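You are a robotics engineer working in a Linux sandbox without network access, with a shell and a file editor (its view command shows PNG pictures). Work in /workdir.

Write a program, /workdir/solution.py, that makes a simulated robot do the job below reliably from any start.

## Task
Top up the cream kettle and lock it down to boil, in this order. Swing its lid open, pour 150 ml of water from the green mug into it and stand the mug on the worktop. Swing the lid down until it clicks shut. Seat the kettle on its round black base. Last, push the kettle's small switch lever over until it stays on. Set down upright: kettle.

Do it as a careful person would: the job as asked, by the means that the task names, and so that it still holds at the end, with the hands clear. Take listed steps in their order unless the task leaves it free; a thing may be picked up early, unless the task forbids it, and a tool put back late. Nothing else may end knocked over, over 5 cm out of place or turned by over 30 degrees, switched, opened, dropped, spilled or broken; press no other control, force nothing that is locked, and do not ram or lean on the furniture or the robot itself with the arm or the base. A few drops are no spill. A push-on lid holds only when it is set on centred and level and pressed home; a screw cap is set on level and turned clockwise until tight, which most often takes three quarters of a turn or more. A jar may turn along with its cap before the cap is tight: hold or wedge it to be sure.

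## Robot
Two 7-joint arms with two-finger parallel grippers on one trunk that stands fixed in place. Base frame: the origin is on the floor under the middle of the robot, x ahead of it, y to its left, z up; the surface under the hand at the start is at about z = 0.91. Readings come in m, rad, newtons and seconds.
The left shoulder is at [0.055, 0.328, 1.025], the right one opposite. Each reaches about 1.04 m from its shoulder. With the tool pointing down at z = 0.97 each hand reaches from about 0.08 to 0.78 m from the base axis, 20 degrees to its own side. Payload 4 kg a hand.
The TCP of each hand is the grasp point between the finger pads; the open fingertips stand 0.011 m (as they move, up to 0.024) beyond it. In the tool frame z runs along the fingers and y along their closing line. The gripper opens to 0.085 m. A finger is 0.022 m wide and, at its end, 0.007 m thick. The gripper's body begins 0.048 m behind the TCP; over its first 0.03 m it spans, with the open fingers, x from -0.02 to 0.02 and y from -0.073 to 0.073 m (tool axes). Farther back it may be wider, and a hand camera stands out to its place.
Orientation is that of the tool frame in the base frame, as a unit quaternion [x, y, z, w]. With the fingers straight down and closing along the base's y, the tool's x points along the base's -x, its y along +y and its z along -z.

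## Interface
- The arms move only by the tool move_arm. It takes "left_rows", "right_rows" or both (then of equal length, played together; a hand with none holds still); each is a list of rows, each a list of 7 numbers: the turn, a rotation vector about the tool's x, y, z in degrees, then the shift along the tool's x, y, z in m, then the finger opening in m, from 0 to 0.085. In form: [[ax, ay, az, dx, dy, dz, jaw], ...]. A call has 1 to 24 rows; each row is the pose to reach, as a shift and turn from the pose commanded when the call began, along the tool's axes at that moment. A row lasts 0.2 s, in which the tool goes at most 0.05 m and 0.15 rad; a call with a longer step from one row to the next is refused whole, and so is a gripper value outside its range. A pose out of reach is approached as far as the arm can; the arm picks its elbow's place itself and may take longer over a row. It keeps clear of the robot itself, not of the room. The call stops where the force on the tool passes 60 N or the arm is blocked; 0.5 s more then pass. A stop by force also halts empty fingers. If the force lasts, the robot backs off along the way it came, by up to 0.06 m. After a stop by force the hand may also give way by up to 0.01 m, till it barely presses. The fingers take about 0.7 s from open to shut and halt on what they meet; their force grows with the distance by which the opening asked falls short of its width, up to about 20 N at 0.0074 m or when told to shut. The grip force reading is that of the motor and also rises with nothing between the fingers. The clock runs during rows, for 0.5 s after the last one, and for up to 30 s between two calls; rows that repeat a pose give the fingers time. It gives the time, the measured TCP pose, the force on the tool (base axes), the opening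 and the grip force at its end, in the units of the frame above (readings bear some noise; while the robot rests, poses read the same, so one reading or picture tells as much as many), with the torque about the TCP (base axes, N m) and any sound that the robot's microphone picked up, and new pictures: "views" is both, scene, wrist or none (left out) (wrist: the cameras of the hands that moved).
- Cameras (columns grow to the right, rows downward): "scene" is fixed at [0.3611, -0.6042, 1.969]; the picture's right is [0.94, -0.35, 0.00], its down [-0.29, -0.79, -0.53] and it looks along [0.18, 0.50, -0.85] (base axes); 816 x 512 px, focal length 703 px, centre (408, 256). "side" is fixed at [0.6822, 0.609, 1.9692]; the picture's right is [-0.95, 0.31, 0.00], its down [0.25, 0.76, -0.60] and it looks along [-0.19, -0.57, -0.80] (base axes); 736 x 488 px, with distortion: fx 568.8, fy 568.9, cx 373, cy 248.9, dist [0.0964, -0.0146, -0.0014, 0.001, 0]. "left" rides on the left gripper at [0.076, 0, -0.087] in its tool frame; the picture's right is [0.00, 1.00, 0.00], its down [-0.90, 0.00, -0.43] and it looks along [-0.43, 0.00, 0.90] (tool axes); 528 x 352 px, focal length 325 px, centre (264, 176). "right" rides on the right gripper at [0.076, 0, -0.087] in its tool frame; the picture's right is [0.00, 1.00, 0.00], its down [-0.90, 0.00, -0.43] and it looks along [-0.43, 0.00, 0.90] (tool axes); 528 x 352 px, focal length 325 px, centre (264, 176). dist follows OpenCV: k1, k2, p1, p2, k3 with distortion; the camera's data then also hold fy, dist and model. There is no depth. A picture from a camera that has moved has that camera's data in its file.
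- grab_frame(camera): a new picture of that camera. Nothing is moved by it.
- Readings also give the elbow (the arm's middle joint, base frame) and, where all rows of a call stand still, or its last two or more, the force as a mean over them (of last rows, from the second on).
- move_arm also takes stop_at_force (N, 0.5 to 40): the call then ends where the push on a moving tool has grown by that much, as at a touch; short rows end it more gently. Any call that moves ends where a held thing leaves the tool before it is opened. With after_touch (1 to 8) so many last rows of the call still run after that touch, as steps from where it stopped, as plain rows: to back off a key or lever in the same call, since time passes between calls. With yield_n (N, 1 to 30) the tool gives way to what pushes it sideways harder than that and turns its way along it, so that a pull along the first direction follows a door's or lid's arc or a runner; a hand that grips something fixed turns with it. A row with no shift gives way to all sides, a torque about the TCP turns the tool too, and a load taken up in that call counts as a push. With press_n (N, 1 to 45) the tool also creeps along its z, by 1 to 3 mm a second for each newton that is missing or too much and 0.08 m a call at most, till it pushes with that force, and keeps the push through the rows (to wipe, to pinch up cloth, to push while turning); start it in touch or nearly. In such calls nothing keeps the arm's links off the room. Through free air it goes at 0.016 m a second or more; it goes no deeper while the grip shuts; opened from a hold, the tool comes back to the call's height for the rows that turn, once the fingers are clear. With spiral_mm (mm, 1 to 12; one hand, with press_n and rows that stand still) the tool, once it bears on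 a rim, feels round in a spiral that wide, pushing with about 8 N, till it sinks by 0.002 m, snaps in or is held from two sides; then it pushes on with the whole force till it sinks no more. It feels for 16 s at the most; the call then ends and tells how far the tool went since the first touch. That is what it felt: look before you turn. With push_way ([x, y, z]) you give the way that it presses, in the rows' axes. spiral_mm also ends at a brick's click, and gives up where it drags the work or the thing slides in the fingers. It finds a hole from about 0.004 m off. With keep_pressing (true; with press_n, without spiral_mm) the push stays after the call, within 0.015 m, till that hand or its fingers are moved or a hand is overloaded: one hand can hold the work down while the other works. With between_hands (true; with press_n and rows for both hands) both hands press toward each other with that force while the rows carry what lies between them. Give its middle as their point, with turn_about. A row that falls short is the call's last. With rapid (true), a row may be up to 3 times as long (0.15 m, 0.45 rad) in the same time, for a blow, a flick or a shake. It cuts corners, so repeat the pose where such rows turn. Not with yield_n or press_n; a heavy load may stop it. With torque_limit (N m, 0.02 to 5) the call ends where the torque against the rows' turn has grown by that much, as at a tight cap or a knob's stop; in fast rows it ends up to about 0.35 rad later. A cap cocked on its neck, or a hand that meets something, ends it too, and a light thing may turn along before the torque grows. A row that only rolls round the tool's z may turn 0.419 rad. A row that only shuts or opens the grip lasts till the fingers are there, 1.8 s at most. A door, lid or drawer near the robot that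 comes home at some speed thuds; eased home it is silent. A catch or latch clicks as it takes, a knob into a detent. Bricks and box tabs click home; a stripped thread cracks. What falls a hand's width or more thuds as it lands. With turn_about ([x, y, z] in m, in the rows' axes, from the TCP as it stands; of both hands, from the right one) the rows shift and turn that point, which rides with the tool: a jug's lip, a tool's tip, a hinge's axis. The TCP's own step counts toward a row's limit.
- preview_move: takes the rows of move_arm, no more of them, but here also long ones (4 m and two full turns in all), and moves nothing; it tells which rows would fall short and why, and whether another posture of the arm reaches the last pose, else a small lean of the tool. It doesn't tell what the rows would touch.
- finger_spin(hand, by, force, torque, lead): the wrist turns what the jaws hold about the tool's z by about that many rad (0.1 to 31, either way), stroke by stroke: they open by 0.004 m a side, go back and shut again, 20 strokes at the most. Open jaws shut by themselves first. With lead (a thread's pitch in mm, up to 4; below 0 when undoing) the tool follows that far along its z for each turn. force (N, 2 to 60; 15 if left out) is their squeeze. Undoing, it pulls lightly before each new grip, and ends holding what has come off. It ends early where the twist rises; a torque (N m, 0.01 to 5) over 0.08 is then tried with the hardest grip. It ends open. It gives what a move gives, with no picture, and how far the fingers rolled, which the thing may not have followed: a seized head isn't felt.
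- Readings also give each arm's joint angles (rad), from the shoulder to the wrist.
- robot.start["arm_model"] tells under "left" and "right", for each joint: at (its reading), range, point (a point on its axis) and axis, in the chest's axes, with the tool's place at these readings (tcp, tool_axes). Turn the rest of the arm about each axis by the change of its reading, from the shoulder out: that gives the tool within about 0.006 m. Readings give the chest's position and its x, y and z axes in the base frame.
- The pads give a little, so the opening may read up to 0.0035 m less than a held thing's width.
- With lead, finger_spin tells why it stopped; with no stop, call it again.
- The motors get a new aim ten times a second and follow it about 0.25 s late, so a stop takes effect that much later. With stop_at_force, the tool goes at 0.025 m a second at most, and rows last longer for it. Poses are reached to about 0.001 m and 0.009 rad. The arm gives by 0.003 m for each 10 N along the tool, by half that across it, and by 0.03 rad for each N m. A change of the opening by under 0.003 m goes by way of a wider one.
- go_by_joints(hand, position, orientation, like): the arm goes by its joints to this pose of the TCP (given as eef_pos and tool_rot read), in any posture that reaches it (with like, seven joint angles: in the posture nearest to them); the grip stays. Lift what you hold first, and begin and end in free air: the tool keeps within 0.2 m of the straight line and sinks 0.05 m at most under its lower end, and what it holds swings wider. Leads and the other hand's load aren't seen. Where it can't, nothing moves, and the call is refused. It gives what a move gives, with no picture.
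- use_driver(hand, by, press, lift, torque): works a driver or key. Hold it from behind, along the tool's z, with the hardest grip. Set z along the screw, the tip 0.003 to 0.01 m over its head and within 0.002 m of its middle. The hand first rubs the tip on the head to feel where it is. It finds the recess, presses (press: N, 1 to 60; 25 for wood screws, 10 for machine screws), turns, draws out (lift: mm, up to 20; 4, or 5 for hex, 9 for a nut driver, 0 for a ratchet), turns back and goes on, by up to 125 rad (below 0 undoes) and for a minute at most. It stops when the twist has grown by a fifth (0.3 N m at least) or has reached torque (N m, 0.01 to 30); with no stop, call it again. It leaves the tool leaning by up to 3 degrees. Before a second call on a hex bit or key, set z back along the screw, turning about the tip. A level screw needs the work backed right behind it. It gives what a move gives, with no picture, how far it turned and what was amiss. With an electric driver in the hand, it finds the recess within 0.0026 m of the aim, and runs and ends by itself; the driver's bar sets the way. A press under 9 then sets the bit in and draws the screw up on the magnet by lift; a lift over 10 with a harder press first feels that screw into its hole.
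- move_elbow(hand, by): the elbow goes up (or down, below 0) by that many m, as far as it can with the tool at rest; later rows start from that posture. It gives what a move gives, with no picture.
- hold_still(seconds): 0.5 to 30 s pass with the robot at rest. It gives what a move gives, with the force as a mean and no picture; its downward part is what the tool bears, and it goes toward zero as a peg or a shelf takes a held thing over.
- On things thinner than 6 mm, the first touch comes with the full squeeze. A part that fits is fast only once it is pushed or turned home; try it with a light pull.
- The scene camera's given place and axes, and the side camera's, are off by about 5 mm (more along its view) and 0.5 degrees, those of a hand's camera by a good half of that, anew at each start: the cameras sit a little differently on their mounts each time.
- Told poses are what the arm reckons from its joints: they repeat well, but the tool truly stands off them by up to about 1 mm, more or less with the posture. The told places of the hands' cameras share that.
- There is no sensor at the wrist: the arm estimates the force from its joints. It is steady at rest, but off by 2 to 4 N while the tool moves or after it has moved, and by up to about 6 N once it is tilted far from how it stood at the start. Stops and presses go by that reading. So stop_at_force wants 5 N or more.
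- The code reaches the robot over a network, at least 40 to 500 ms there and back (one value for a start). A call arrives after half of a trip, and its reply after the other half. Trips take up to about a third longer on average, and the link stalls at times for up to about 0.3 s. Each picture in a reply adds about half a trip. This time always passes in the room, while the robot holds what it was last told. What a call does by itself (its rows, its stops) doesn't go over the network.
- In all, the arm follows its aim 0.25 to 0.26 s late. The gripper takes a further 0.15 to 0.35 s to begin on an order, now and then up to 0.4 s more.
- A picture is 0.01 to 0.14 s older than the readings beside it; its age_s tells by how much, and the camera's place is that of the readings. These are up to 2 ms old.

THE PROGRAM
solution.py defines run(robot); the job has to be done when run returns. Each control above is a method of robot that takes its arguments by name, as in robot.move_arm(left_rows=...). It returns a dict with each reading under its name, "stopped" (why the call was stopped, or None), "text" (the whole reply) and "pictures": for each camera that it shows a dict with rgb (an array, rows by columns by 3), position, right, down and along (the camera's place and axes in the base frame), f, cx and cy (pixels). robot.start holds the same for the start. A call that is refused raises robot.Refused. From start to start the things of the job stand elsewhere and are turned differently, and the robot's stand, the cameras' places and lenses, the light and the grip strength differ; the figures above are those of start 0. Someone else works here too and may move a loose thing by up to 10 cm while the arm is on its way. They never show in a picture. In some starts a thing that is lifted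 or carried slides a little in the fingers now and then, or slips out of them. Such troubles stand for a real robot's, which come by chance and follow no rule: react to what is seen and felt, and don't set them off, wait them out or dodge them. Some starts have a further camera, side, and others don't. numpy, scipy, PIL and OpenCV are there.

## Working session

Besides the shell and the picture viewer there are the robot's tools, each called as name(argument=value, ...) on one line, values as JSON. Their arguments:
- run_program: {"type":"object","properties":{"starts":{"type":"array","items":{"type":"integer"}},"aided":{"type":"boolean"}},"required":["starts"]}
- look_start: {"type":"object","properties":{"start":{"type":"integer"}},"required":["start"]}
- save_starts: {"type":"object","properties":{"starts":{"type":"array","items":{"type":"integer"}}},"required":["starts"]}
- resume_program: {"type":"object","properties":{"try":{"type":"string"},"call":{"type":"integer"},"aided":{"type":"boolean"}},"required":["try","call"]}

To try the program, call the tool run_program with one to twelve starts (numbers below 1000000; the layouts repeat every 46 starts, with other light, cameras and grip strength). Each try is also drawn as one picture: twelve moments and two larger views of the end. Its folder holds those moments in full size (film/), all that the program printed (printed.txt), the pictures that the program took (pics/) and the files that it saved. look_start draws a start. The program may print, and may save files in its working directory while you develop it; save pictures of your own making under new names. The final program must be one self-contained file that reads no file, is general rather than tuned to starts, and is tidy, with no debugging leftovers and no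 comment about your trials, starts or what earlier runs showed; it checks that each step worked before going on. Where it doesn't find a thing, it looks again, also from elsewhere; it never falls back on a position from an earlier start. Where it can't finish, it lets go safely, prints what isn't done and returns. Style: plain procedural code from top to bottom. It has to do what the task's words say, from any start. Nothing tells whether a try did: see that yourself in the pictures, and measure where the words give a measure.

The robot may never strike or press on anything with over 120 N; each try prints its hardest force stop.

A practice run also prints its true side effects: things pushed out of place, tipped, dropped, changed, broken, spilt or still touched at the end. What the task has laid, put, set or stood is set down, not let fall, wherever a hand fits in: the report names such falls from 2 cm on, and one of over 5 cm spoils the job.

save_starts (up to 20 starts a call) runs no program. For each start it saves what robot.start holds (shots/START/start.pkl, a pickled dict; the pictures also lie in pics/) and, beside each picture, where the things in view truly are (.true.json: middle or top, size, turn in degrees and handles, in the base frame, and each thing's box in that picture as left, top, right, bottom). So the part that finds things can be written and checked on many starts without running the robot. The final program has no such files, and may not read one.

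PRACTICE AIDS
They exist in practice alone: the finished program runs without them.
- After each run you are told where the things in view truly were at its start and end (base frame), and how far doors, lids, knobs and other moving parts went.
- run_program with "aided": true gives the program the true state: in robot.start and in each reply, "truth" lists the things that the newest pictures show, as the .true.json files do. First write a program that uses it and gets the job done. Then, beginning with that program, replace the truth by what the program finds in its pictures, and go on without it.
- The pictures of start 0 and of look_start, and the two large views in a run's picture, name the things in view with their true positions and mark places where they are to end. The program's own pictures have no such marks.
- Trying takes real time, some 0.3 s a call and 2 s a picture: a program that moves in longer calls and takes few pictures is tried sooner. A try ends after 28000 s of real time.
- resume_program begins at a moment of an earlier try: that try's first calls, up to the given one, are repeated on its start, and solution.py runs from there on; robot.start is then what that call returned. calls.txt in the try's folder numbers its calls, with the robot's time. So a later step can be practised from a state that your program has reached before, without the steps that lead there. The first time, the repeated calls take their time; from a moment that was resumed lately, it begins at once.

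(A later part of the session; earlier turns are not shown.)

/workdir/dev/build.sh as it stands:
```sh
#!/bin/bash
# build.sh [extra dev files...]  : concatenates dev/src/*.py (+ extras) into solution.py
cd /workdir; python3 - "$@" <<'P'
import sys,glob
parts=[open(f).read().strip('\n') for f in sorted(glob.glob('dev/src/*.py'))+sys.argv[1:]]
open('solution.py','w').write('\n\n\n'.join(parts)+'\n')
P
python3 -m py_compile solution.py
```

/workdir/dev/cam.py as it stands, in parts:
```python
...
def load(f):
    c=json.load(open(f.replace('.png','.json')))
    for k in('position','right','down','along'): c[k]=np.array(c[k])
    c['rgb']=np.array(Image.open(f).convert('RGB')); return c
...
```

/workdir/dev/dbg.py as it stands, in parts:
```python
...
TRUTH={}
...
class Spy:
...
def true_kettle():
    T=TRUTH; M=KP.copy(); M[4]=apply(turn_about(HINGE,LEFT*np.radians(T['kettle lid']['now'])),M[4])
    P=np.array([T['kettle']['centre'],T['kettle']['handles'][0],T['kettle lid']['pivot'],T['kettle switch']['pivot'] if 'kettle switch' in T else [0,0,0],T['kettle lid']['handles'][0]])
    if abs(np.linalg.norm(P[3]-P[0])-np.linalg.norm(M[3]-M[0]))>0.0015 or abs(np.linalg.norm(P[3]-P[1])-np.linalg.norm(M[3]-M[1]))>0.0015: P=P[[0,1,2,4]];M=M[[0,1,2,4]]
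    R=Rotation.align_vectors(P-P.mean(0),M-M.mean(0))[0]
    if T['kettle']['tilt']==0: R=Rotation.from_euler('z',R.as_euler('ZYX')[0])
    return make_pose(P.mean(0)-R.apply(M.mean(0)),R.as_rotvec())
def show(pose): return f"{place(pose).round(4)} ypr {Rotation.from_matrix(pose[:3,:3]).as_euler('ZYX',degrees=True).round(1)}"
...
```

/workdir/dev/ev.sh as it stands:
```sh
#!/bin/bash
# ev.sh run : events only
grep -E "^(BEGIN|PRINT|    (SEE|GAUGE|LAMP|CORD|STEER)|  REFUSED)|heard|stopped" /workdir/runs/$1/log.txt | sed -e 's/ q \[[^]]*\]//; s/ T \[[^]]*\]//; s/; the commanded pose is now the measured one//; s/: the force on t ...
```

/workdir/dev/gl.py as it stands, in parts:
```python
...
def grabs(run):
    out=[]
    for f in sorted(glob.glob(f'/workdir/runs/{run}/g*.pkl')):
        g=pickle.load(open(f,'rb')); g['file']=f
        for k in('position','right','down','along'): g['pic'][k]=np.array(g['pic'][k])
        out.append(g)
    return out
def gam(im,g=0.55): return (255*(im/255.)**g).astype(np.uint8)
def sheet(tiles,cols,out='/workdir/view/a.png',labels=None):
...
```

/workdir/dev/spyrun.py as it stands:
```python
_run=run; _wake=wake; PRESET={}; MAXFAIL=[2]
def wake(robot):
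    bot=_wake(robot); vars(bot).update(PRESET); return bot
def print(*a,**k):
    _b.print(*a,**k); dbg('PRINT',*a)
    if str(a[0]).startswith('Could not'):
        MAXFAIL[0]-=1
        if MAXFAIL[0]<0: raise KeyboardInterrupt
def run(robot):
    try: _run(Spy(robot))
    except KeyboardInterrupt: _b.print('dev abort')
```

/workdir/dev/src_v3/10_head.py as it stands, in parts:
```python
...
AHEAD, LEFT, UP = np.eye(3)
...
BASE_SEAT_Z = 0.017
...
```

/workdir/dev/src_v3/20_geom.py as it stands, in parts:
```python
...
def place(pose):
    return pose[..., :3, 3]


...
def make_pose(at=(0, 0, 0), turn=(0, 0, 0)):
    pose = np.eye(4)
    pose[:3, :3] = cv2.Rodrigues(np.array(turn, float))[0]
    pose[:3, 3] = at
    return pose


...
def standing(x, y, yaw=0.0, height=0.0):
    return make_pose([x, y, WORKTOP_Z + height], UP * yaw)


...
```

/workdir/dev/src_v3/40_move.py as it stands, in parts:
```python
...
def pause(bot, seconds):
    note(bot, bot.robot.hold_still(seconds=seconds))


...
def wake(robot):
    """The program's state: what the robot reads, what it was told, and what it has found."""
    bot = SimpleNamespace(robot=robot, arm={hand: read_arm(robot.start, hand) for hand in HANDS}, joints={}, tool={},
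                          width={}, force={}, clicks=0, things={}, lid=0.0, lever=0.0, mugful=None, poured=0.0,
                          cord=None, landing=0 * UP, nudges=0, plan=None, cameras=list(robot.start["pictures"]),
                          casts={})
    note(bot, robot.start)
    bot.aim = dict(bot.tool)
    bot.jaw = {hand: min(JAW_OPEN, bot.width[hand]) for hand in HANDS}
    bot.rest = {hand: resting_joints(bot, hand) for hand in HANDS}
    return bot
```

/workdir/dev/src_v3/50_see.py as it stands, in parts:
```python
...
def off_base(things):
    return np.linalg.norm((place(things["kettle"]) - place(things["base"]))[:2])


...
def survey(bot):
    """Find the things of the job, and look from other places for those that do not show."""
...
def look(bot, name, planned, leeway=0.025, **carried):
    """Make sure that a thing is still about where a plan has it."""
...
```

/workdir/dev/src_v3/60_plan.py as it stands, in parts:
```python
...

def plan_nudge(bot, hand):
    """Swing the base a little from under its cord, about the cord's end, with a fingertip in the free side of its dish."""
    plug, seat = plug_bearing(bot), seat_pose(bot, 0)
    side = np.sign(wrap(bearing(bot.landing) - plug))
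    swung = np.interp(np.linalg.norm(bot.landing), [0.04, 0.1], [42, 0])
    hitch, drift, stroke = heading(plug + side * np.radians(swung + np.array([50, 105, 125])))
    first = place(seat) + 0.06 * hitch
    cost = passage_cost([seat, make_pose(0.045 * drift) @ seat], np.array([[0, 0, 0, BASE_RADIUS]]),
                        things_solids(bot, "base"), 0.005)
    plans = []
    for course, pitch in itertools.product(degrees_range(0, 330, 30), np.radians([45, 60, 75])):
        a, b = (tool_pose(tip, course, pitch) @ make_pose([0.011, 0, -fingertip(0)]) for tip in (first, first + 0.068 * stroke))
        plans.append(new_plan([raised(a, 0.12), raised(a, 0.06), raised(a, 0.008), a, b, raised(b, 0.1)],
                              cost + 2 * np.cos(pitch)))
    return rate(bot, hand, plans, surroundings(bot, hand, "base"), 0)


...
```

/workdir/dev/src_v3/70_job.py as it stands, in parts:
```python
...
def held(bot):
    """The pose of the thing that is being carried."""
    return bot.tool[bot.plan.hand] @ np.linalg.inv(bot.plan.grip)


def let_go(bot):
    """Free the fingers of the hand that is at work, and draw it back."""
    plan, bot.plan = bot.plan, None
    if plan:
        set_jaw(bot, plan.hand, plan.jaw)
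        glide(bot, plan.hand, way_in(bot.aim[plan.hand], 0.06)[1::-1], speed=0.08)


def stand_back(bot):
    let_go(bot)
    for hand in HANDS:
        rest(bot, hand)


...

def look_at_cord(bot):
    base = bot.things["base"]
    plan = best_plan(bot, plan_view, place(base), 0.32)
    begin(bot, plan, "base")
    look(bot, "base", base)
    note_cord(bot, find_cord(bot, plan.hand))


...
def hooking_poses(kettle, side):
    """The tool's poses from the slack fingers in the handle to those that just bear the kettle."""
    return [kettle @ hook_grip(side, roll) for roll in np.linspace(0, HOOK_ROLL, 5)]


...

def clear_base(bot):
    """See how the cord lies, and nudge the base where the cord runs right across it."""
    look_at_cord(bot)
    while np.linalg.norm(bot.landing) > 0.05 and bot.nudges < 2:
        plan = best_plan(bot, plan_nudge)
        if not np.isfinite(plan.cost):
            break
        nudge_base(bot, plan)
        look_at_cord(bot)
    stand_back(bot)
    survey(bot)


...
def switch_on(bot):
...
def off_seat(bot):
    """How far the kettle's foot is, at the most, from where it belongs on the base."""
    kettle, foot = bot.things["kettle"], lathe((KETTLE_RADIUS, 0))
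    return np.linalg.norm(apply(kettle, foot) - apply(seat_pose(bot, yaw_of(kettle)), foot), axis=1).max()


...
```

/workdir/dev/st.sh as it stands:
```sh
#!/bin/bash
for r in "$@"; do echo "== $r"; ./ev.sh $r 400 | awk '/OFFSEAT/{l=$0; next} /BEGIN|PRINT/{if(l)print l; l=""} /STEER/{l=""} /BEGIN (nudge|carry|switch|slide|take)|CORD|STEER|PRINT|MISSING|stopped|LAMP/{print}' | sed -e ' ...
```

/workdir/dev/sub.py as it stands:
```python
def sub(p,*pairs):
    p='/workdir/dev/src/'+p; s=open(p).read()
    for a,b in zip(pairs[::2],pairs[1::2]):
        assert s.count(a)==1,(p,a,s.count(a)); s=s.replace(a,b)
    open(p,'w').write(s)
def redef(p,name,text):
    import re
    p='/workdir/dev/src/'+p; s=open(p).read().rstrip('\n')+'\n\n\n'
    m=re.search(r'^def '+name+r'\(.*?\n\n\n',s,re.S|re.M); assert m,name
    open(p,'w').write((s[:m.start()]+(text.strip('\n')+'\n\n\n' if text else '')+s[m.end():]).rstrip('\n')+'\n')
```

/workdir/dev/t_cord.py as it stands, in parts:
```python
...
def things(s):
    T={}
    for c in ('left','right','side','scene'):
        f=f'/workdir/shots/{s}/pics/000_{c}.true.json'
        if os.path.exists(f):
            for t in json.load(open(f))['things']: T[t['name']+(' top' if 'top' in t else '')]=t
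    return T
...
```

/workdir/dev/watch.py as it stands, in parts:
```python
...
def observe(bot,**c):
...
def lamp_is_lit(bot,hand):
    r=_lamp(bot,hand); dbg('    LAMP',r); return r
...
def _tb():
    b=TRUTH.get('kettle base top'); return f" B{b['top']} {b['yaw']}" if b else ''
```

View /workdir/view/a.png

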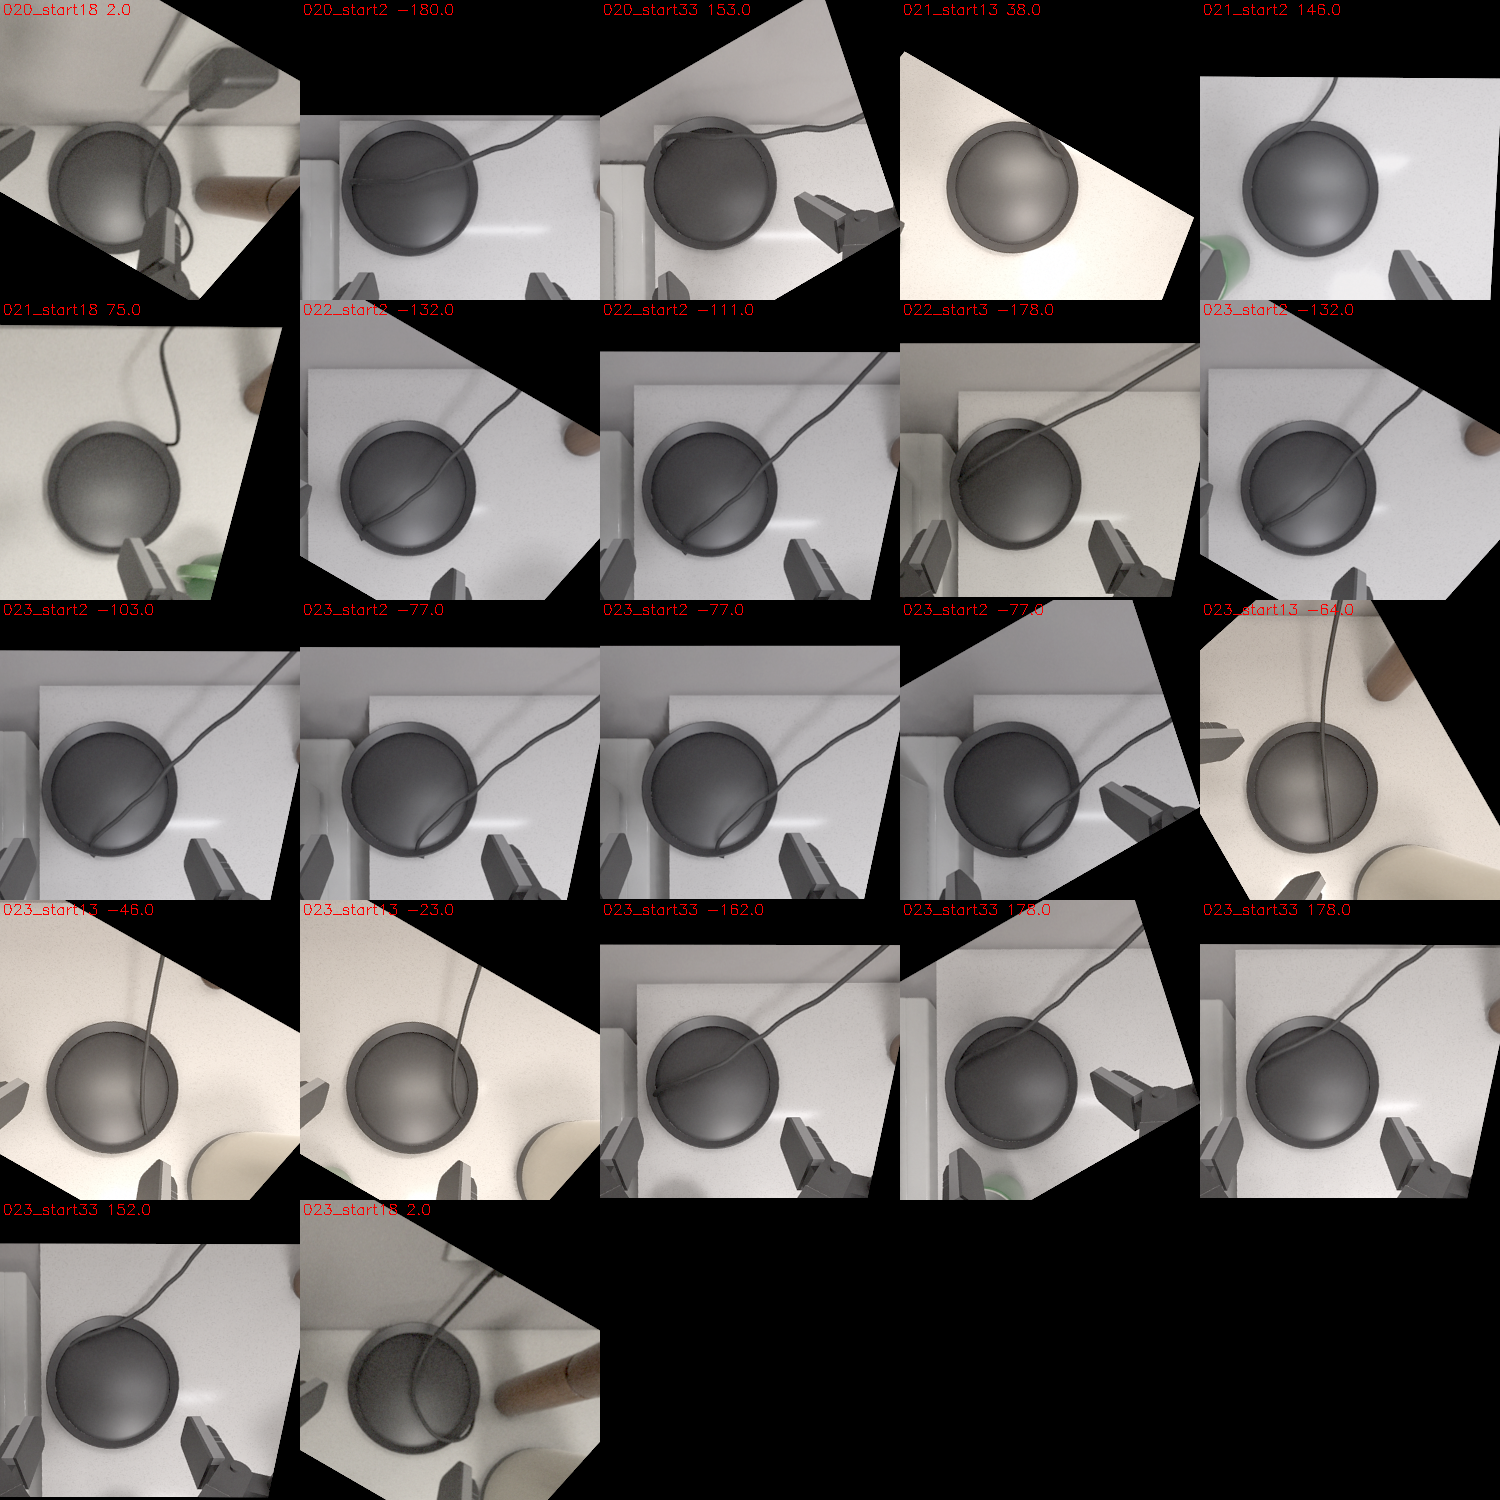

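```bash
cd /workdir/dev; ./st.sh 022_start3 022_start2 023_start13 | cut -c1-200 | tail -90
```

```text
 STEER 23.8 [0.878, 0.258, 0.927]
 STEER 15.9 [0.878, 0.258, 0.927]
 STEER 11.8 [0.878, 0.258, 0.927]
 CORD 196 [-0.0267 -0.0733 0. ]
 ket 1,-2,-1 t1.0 y0.3 | bas 33,10 | OFFSEAT 7.6 true 26.5
BEGIN carry_kettle left 5.6
 STEER 49.1 [0.91, 0.276, 0.927]
 STEER 75.8 [0.91, 0.277, 0.927]
 STEER 3.5 [0.91, 0.277, 0.927]
 ket 2,-2,-1 t0.6 y-0.2 | bas 2,-0 | OFFSEAT 4.9 true 2.2
BEGIN switch_on left 0.7
 LAMP True
 ket 1,-3,1 t0.4 y-0.1 | bas 4,1 | OFFSEAT 7.3 true 2.2
PRINT Done, with 159 ml poured.
== 022_start2
BEGIN slide_kettle right 3.8
BEGIN slide_kettle right 1.7
BEGIN take_mug right 3.6
 #127 244.0 (1025) mo feel<stand_mug r [0.5094, 0.2035, 0.9719] F [1.4, -2.7, 0.4] w 0.0767 21.8 stopped in row 6 (right hand) touch; the commanded pose now lies on the row's line, as far al
 CORD 259 [0.0751 0.063 0. ]
BEGIN nudge_base left 2.7
 CORD 237 [0.0598 0.0501 0. ]
BEGIN carry_kettle left 7.7
 ket -324,-301,-25 t2.1 y-22.0 | bas -2,1 lid 0 -0.0 MISSING kettle 0.3s
 STEER 33.7 [0.793, 0.171, 0.927]
 STEER 83.2 [0.779, 0.152, 0.927]
 STEER 23.8 [0.779, 0.152, 0.927]
 STEER 17.5 [0.779, 0.152, 0.927]
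 STEER 17.0 [0.779, 0.152, 0.927]
 CORD 238 [0.11 0. 0. ]
 ket -1,8,1 t1.0 y1.0 | bas -37,-30 | OFFSEAT 27.9 true 28.9
BEGIN carry_kettle left 5.9
 STEER 91.4 [0.745, 0.113, 0.927]
 STEER 106.8 [0.733, 0.102, 0.927]
 STEER 16.3 [0.733, 0.102, 0.927]
 STEER 13.9 [0.733, 0.102, 0.927]
 STEER 9.9 [0.733, 0.102, 0.927]
 CORD 239 [0.11 0. 0. ]
 ket -1,7,1 t1.1 y0.8 | bas -18,-19 | OFFSEAT 8.8 true 23.6
BEGIN carry_kettle left 5.1
 STEER 35.2 [0.718, 0.076, 0.927]
 STEER 106.3 [0.713, 0.071, 0.927]
 STEER 9.2 [0.713, 0.071, 0.927]
 STEER 11.8 [0.713, 0.071, 0.927]
 STEER 13.7 [0.713, 0.071, 0.927]
 CORD 240 [0.11 0. 0. ]
 ket -0,7,1 t0.8 y0.3 | bas -12,-30 | OFFSEAT 18.1 true 23.4
BEGIN carry_kettle left 4.4
 STEER 44.4 [0.717, 0.032, 0.927]
 STEER 98.1 [0.704, 0.029, 0.927]
 STEER 14.7 [0.704, 0.029, 0.927]
 STEER 6.3 [0.704, 0.029, 0.927]
 STEER 3.0 [0.704, 0.029, 0.927]
 CORD 241 [0.11 0. 0. ]
 ket -1,7,0 t0.9 y0.4 | bas -9,-5 | OFFSEAT 8.5 true 8.8
BEGIN carry_kettle right 4.7
 STEER 46.6 [0.712, 0.02, 0.927]
 STEER 95.4 [0.702, 0.015, 0.927]
 STEER 11.9 [0.702, 0.015, 0.927]
 STEER 2.6 [0.702, 0.015, 0.927]
 CORD 242 [0.11 0. 0. ]
 ket -1,6,-0 t0.5 y0.0 | bas -5,3 | OFFSEAT 7.2 true 6.3
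BEGIN carry_kettle left 4.3
 STEER 43.4 [0.716, 0.013, 0.927]
 STEER 94.4 [0.706, 0.014, 0.927]
 STEER 9.8 [0.706, 0.014, 0.927]
 STEER 1.1 [0.706, 0.014, 0.927]
 ket -1,7,-0 t0.7 y0.3 | bas -1,6 | OFFSEAT 5.2 true 6.3
BEGIN switch_on right 0.6
 LAMP True
 ket -5,5,0 t0.8 y0.6 | bas -4,4 | OFFSEAT 5.9 true 6.3
PRINT Done, with 158 ml poured.
== 023_start13
BEGIN slide_kettle right 3.1
 CORD 265 [-0.017 0.0965 0. ] 98 B[0.642, 0.0, 0.927] -64.0
BEGIN nudge_base left 2.6
 CORD 214 [-0.028 0.0771 0. ] 82 B[0.623, 0.046, 0.927] -46.0
BEGIN nudge_base left 2.2
 CORD 130 [-0.0212 0.0583 0. ] 62 B[0.607, 0.089, 0.927] -23.0
BEGIN carry_kettle left 3.8
 STEER 53.3 B[0.607, 0.089, 0.927] -23.0 [0.5846 0.1483 0.9388] ypr [-82.2 -0.2 -1.3]
 STEER 60.8 B[0.609, 0.075, 0.927] -24.0 [0.6027 0.0901 0.9386] ypr [-82.1 0. -1.5]
 STEER 16.1 B[0.609, 0.075, 0.927] -24.0 [0.6083 0.0762 0.9395] ypr [-82.2 0.2 -1.4]
 STEER 12.6 B[0.609, 0.075, 0.927] -24.0 [0.6097 0.0629 0.9391] ypr [-82.2 0. -1.6]
 STEER 0.8 B[0.609, 0.075, 0.927] -24.0 [0.611 0.0634 0.9391] ypr [-81.9 0. -1.7]
 ket 2,-1,-0 t0.7 y0.2 | bas 3,-16 | OFFSEAT 4.6 true 15.1 [0.6106 0.061 0.9292] ypr [-80.3 -2.4 -0.5] B[0.609, 0.075, 0.927] -24.0
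BEGIN switch_on right 0.6
 LAMP True
 ket -1,-2,1 t0.4 y0.2 | bas 0,-17 | OFFSEAT 6.0 true 15.1 [0.6106 0.061 0.9292] ypr [-80.3 -2.4 -0.5] B[0.609, 0.075, 0.927] -24.0
PRINT Done, with 150 ml poured.
```

```bash
cd /workdir/dev; cat gl.py; cat > /tmp/c.py <<'E'
import gl,numpy as np,cv2
tiles=[];lab=[]
for run in ['023_start2','023_start13','023_start33','022_start3']:
    G=[g for g in gl.grabs(run) if g['cam'] in('left','right')]
    b0=None;n=0
    for g in G:
        b=g['truth'].get('kettle base top')
        if b0 is None: b0=b
        if b['top']!=b0['top']: break
        c=g['pic']; P=np.array(b['top'])-c['position']; z=P@c['along']
        if z>0.36 or z<0.05 or g['who'][1]!='observe': continue
        u,v=c['cx']+c['f']*(P@c['right'])/z,c['cy']+c['f']*(P@c['down'])/z; r=c['f']*0.12/z
        M=np.float32([[r/200,0,u-r],[0,r/200,v-r]])
        tiles.append(gl.gam(cv2.warpAffine(c['rgb'],M,(400,400),flags=cv2.WARP_INVERSE_MAP|cv2.INTER_CUBIC),0.45)); lab.append(run+g['file'][-14:]); n+=1
        if n==3: break
gl.sheet(tiles,3,labels=lab)
E
PYTHONPATH=. python3 /tmp/c.py
```

```text
import pickle,glob,numpy as np,cv2
def grabs(run):
    out=[]
    for f in sorted(glob.glob(f'/workdir/runs/{run}/g*.pkl')):
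        g=pickle.load(open(f,'rb')); g['file']=f
        for k in('position','right','down','along'): g['pic'][k]=np.array(g['pic'][k])
        out.append(g)
    return out
def gam(im,g=0.55): return (255*(im/255.)**g).astype(np.uint8)
def sheet(tiles,cols,out='/workdir/view/a.png',labels=None):
    h=max(t.shape[0] for t in tiles); w=max(t.shape[1] for t in tiles)
    M=np.zeros((h*((len(tiles)+cols-1)//cols),w*cols,3),np.uint8)
    for k,t in enumerate(tiles):
        t=np.ascontiguousarray(t if t.ndim==3 else np.dstack([t]*3))
        if labels: cv2.putText(t,str(labels[k]),(2,14),0,0.5,(255,0,0),1)
        M[h*(k//cols):h*(k//cols)+t.shape[0],w*(k%cols):w*(k%cols)+t.shape[1]]=t
    cv2.imwrite(out,M[...,::-1])Traceback (most recent call last):
  File "/tmp/c.py", line 1, in <module>
    import gl,numpy as np,cv2
  File "/workdir/dev/gl.py", line 1, in <module>
    import pickle,glob,numpy as np,cv2
ModuleNotFoundError: No module named 'cv2'
```

View /workdir/view/a.png

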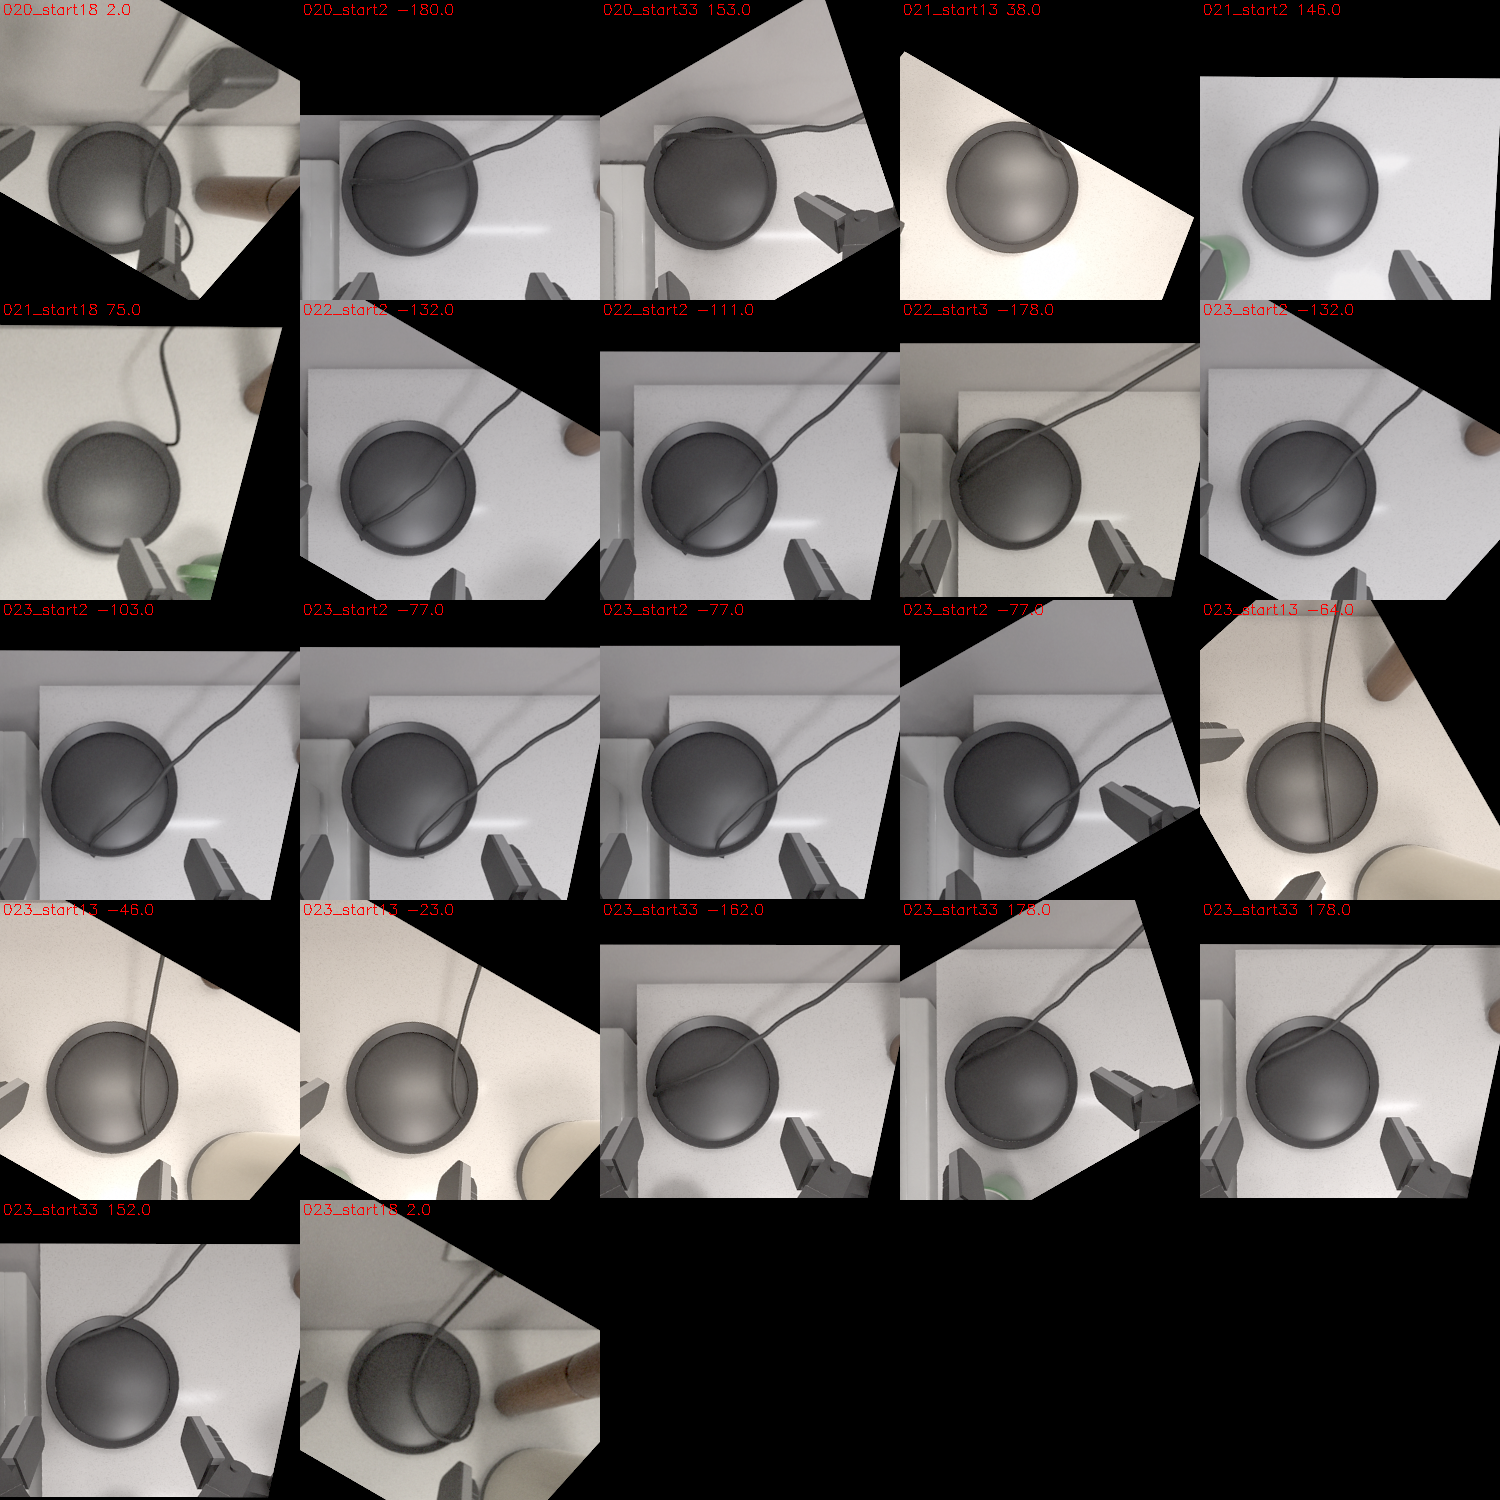

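```bash
cd /workdir/dev; cp /tmp/c.py t_cc.py; python3 t_cc.py && echo ok
```

```text
ok
```

View /workdir/view/a.png

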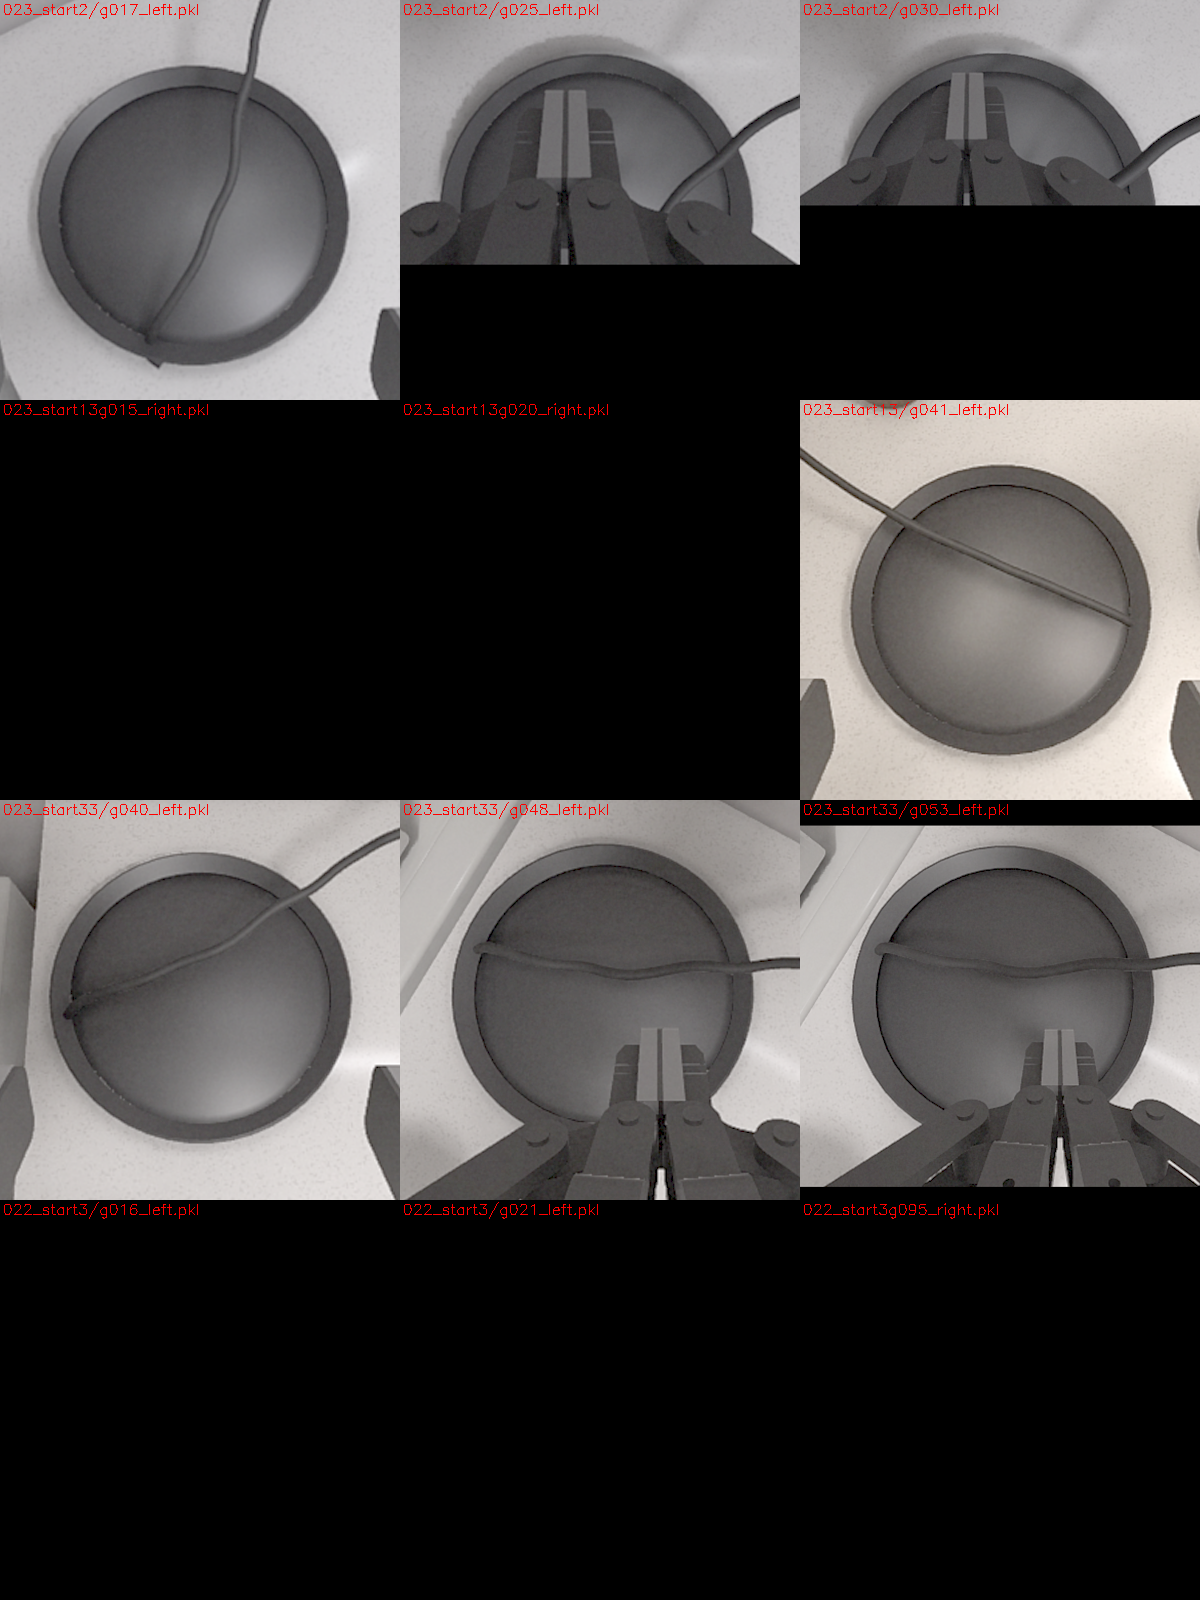

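```bash
cd /workdir/dev; python3 - <<'E'
from sub import *
redef('70_job.py','nudge_base','')
redef('70_job.py','clear_base','')
redef('60_plan.py','plan_nudge','')
sub('70_job.py','''        clear_base(bot)
''','''        look_at_cord(bot)
        stand_back(bot)
        survey(bot)
''')
sub('40_move.py','nudges=0, ','')
E
cat > /tmp/x0.py <<'E'
MAXFAIL[0]=2
PRESET.update(poured=150,clicks=1)
class Halt(BaseException): pass
def steer_kettle(bot,base,offset,leeway):
    global glide
    look(bot,"base",base,leeway,kettle=held(bot))
    _pickle.dump(({k:v for k,v in vars(bot).items() if k!='robot'},dict(TRUTH)),open('bot.pkl','wb'))
    pause(bot,0.5); _b.print('calls',bot.robot.n)
    glide=lambda *a,**k:None
    raise KeyboardInterrupt
E
./build.sh dev/dbg.py dev/spyrun.py dev/watch.py /tmp/x0.py
```

```text
(no output)
```

run_program(starts=[2,3], aided=true)

```text
start 2: the program ran to its end; ended at 114 s after 66 calls; force stops 0; side effects: none; picture: runs/026_start2/film.png
truly, at the start (base frame, m): kettle lid middle [0.77, -0.38, 1.109], turned to -0.0 degrees (shut 0.0, open 82.0); mug middle [0.524, 0.213, 0.957], turned 46.0 degrees; kettle middle [0.786, -0.356, 1.008], turned 58.0 degrees; left kitchen unit worktop top [0.638, -0.097, 0.91], turned -90.0 degrees; kettle base top [0.772, 0.141, 0.927], turned -132.0 degrees; kettle switch middle [0.88, -0.387, 0.932], turned to -0.0 degrees (shut 0.0, open 14.0); microwave power dial middle [0.46, 0.427, 1.044], turned to 180.0 degrees (shut 0.0, open 180.0); microwave timer dial middle [0.46, 0.427, 0.947], turned to 0.0 degrees (shut 0.0, open 300.0); microwave door middle [0.488, 0.656, 0.991], turned to 0.0 degrees (shut 0.0, open 100.0)
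truly, at the end (base frame, m): kettle lid middle [0.77, -0.38, 1.109], turned to -0.0 degrees (shut 0.0, open 82.0); mug middle [0.524, 0.213, 0.957], turned 46.0 degrees; kettle middle [0.786, -0.356, 1.008], turned 58.0 degrees; left kitchen unit worktop top [0.638, -0.097, 0.91], turned -90.0 degrees; kettle base top [0.772, 0.141, 0.927], turned -132.0 degrees; kettle switch middle [0.88, -0.387, 0.932], turned to -0.0 degrees (shut 0.0, open 14.0); microwave power dial middle [0.46, 0.427, 1.044], turned to 180.0 degrees (shut 0.0, open 180.0); microwave timer dial middle [0.46, 0.427, 0.947], turned to 0.0 degrees (shut 0.0, open 300.0); microwave door middle [0.488, 0.656, 0.991], turned to 0.0 degrees (shut 0.0, open 100.0)
truly, parts that move: kettle lid turns from 0 (shut) to 82 (open) degrees: -0 at the start, -0 to -0 on the way, -0 at the end; kettle switch turns from 0 (shut) to 14 (open) degrees: -0 at the start, -0 to -0 on the way, -0 at the end; microwave power dial turns from 0 (shut) to 180 (open) degrees: 180 at the start, 180 to 180 on the way, 180 at the end; microwave timer dial turns from 0 (shut) to 300 (open) degrees: 0 at the start, 0 to 0 on the way, 0 at the end; microwave door turns from 0 (shut) to 100 (open) degrees: 0 at the start, 0 to 0 on the way, 0 at the end
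Could not seat the kettle: neither hand can get at the kettle
Could not seat the kettle: neither hand can get at the kettle
Could not seat the kettle: neither hand can get at the kettle
dev abort

start 3: the program ran to its end; ended at 221 s after 134 calls; force stops 0; side effects: kettle is still touched; picture: runs/026_start3/film.png
truly, at the start (base frame, m): kettle lid middle [0.493, -0.143, 1.109], turned to -0.0 degrees (shut 0.0, open 82.0); mug middle [0.489, 0.111, 0.957], turned 154.0 degrees; kettle middle [0.494, -0.171, 1.008], turned -86.0 degrees; left kitchen unit worktop top [0.688, -0.047, 0.91], turned -90.0 degrees; kettle base top [0.856, 0.246, 0.927], turned -178.0 degrees; kettle switch middle [0.4, -0.202, 0.932], turned to -0.0 degrees (shut 0.0, open 14.0); microwave power dial middle [0.51, 0.477, 1.044], turned to 180.0 degrees (shut 0.0, open 180.0); microwave timer dial middle [0.51, 0.477, 0.947], turned to 0.0 degrees (shut 0.0, open 300.0); microwave door middle [0.538, 0.706, 0.991], turned to 0.0 degrees (shut 0.0, open 100.0)
truly, at the end (base frame, m): kettle lid middle [0.813, 0.207, 1.191], turned to -0.0 degrees (shut 0.0, open 82.0); mug middle [0.434, 0.003, 0.957], turned 154.0 degrees; kettle middle [0.812, 0.179, 1.09], turned -83.0 degrees; left kitchen unit worktop top [0.688, -0.047, 0.91], turned -90.0 degrees; kettle switch middle [0.716, 0.144, 1.019], turned to 0.0 degrees (shut 0.0, open 14.0); kettle base cord middle [0.925, 0.181, 0.974]; kettle base plug middle [0.988, 0.03, 1.08], turned -90.0 degrees; kettle base middle [0.856, 0.246, 0.921], turned 2.0 degrees; pepper mill middle [0.898, -0.06, 1.0], turned 90.0 degrees; microwave plug middle [0.972, 0.5, 1.22], turned -90.0 degrees
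truly, parts that move: kettle lid turns from 0 (shut) to 82 (open) degrees: -0 at the start, -0 to -0 on the way, -0 at the end; kettle switch turns from 0 (shut) to 14 (open) degrees: -0 at the start, -0 to -0 on the way, 0 at the end; microwave power dial turns from 0 (shut) to 180 (open) degrees: 180 at the start, 180 to 180 on the way, 180 at the end; microwave timer dial turns from 0 (shut) to 300 (open) degrees: 0 at the start, 0 to 0 on the way, 0 at the end; microwave door turns from 0 (shut) to 100 (open) degrees: 0 at the start, 0 to 0 on the way, 0 at the end
calls 134
dev abort
```

```bash
cd /workdir/dev; tail -3 ../runs/026_start3/calls.txt | cut -c1-150; cat >> /tmp/x0.py <<'E'
_seat=seat_kettle
def seat_kettle(bot):
    if TRUTH['kettle base top']['yaw']==-64: return _seat(bot)
    switch_on(bot); _b.print('lever',bot.lever,TRUTH['kettle switch']['now']); pause(bot,3); observe(bot); _b.print(lamp_is_lit(bot,'left'),lamp_is_lit(bot,'right'),TRUTH['kettle switch']['now'])
    raise KeyboardInterrupt
E
./build.sh dev/dbg.py dev/spyrun.py dev/watch.py /tmp/x0.py
```

```text
132 219.2 s grab_frame
133 219.5 s grab_frame
134 220.9 s hold_still
```

run_program(starts=[13,3], aided=true)

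```text
start 13: the program ran to its end; ended at 145 s after 79 calls; force stops 0; side effects: kettle is still touched; picture: runs/027_start13/film.png
truly, at the start (base frame, m): kettle lid middle [0.623, -0.276, 1.109], turned to -0.0 degrees (shut 0.0, open 82.0); mug middle [0.447, 0.22, 0.957], turned 132.0 degrees; kettle middle [0.613, -0.302, 1.008], turned -111.0 degrees; left kitchen unit worktop top [0.588, -0.097, 0.91], turned -90.0 degrees; kettle base top [0.642, 0.0, 0.927], turned -64.0 degrees; kettle switch middle [0.514, -0.29, 0.932], turned to -0.0 degrees (shut 0.0, open 14.0); microwave power dial middle [0.41, 0.427, 1.044], turned to 180.0 degrees (shut 0.0, open 180.0); microwave timer dial middle [0.41, 0.427, 0.947], turned to 0.0 degrees (shut 0.0, open 300.0); microwave door middle [0.438, 0.656, 0.991], turned to 0.0 degrees (shut 0.0, open 100.0)
truly, at the end (base frame, m): kettle lid middle [0.648, 0.085, 1.191], turned to -0.0 degrees (shut 0.0, open 82.0); mug middle [0.447, 0.22, 0.957], turned 132.0 degrees; kettle middle [0.639, 0.059, 1.09], turned -103.0 degrees; left kitchen unit worktop top [0.588, -0.097, 0.91], turned -90.0 degrees; kettle base top [0.642, 0.0, 0.927], turned -64.0 degrees; kettle switch middle [0.537, 0.057, 1.017], turned to 0.0 degrees (shut 0.0, open 14.0); kettle base cord middle [0.724, -0.015, 0.966]; kettle base middle [0.642, 0.0, 0.921], turned 116.0 degrees; pepper mill middle [0.798, -0.11, 1.0], turned 90.0 degrees; kettle base plug middle [0.888, -0.02, 1.08], turned -90.0 degrees
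truly, parts that move: kettle lid turns from 0 (shut) to 82 (open) degrees: -0 at the start, -0 to -0 on the way, -0 at the end; kettle switch turns from 0 (shut) to 14 (open) degrees: -0 at the start, -0 to -0 on the way, 0 at the end; microwave power dial turns from 0 (shut) to 180 (open) degrees: 180 at the start, 180 to 180 on the way, 180 at the end; microwave timer dial turns from 0 (shut) to 300 (open) degrees: 0 at the start, 0 to 0 on the way, 0 at the end; microwave door turns from 0 (shut) to 100 (open) degrees: 0 at the start, 0 to 0 on the way, 0 at the end; tap spout turns from 0 (shut) to 60 (open) degrees: 0 at the start, 0 to 0 on the way, 0 at the end
calls 79
dev abort

start 3: the program ran to its end; ended at 55 s after 34 calls; force stops 0; side effects: none; picture: runs/027_start3/film.png
truly, at the start (base frame, m): kettle lid middle [0.493, -0.143, 1.109], turned to -0.0 degrees (shut 0.0, open 82.0); mug middle [0.489, 0.111, 0.957], turned 154.0 degrees; kettle middle [0.494, -0.171, 1.008], turned -86.0 degrees; left kitchen unit worktop top [0.688, -0.047, 0.91], turned -90.0 degrees; kettle base top [0.856, 0.246, 0.927], turned -178.0 degrees; kettle switch middle [0.4, -0.202, 0.932], turned to -0.0 degrees (shut 0.0, open 14.0); microwave power dial middle [0.51, 0.477, 1.044], turned to 180.0 degrees (shut 0.0, open 180.0); microwave timer dial middle [0.51, 0.477, 0.947], turned to 0.0 degrees (shut 0.0, open 300.0); microwave door middle [0.538, 0.706, 0.991], turned to 0.0 degrees (shut 0.0, open 100.0)
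truly, at the end (base frame, m): kettle lid middle [0.493, -0.143, 1.109], turned to -0.0 degrees (shut 0.0, open 82.0); mug middle [0.489, 0.111, 0.957], turned 154.0 degrees; kettle middle [0.494, -0.171, 1.008], turned -86.0 degrees; left kitchen unit worktop top [0.688, -0.047, 0.91], turned -90.0 degrees; kettle base top [0.856, 0.246, 0.927], turned -178.0 degrees; kettle switch middle [0.4, -0.202, 0.932], turned to 0.0 degrees (shut 0.0, open 14.0); microwave power dial middle [0.51, 0.477, 1.044], turned to 180.0 degrees (shut 0.0, open 180.0); microwave timer dial middle [0.51, 0.477, 0.947], turned to 0.0 degrees (shut 0.0, open 300.0)
truly, parts that move: kettle lid turns from 0 (shut) to 82 (open) degrees: -0 at the start, -0 to -0 on the way, -0 at the end; kettle switch turns from 0 (shut) to 14 (open) degrees: -0 at the start, -0 to 14 on the way, 0 at the end; microwave power dial turns from 0 (shut) to 180 (open) degrees: 180 at the start, 180 to 180 on the way, 180 at the end; microwave timer dial turns from 0 (shut) to 300 (open) degrees: 0 at the start, 0 to 0 on the way, 0 at the end; microwave door turns from 0 (shut) to 100 (open) degrees: 0 at the start, 0 to 0 on the way, 0 at the end
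lever 0.0 0.0
False False 0.0
dev abort
```

```bash
cd /workdir/dev; cat > e11.py <<'E'
def run(robot):
    spy=Spy(robot); src='027_start13' if spy.start['left_eef_pos'][0]<0.7 else '026_start3'
    st,tr=_pickle.load(open(f'/workdir/runs/{src}/bot.pkl','rb')); TRUTH.update(tr)
    bot=SimpleNamespace(robot=spy,**st); plan=bot.plan; hand=plan.hand; base=bot.things['base']; b0=dict(TRUTH['kettle base top'])
    def hang():
        e=held(bot); return look(bot,'base',base,0.07,kettle=e).get('kettle',e)
    def steer(*offs):
        k=hang(); sh=[place(bot.things['base'])+o-place(k) for o in offs]
        _b.print('K',show(true_kettle()),'seen',place(k).round(4),'B',place(bot.things['base']).round(4),_tb())
        glide(bot,hand,[make_pose(s)@bot.aim[hand] for s in sh],speed=0.03)
    variant(steer,bot.landing)
    spot=standing(*place(bot.aim[hand]@np.linalg.inv(plan.grip))[:2],plan.yaw,BASE_SEAT_Z)
    glide(bot,hand,hooking_poses(spot,plan.side)[::-1],speed=0.015,spin=0.15); bot.things['kettle']=spot
    let_go(bot); observe(bot); K=true_kettle()
    _b.print('END',show(K),'moved',np.linalg.norm((place(K)-b0['top'])[:2]).round(4),'base seen',place(bot.things['base']).round(4),'off',off_base(bot.things).round(4),off_seat(bot).round(4))
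E
cat > /tmp/v.py <<'E'
def variant(steer,L):
    steer(L+0.028*UP,0.028*UP)
    steer(0.038*UP)
E
./build.sh dev/dbg.py dev/watch.py dev/e11.py /tmp/v.py
```

```text
(no output)
```

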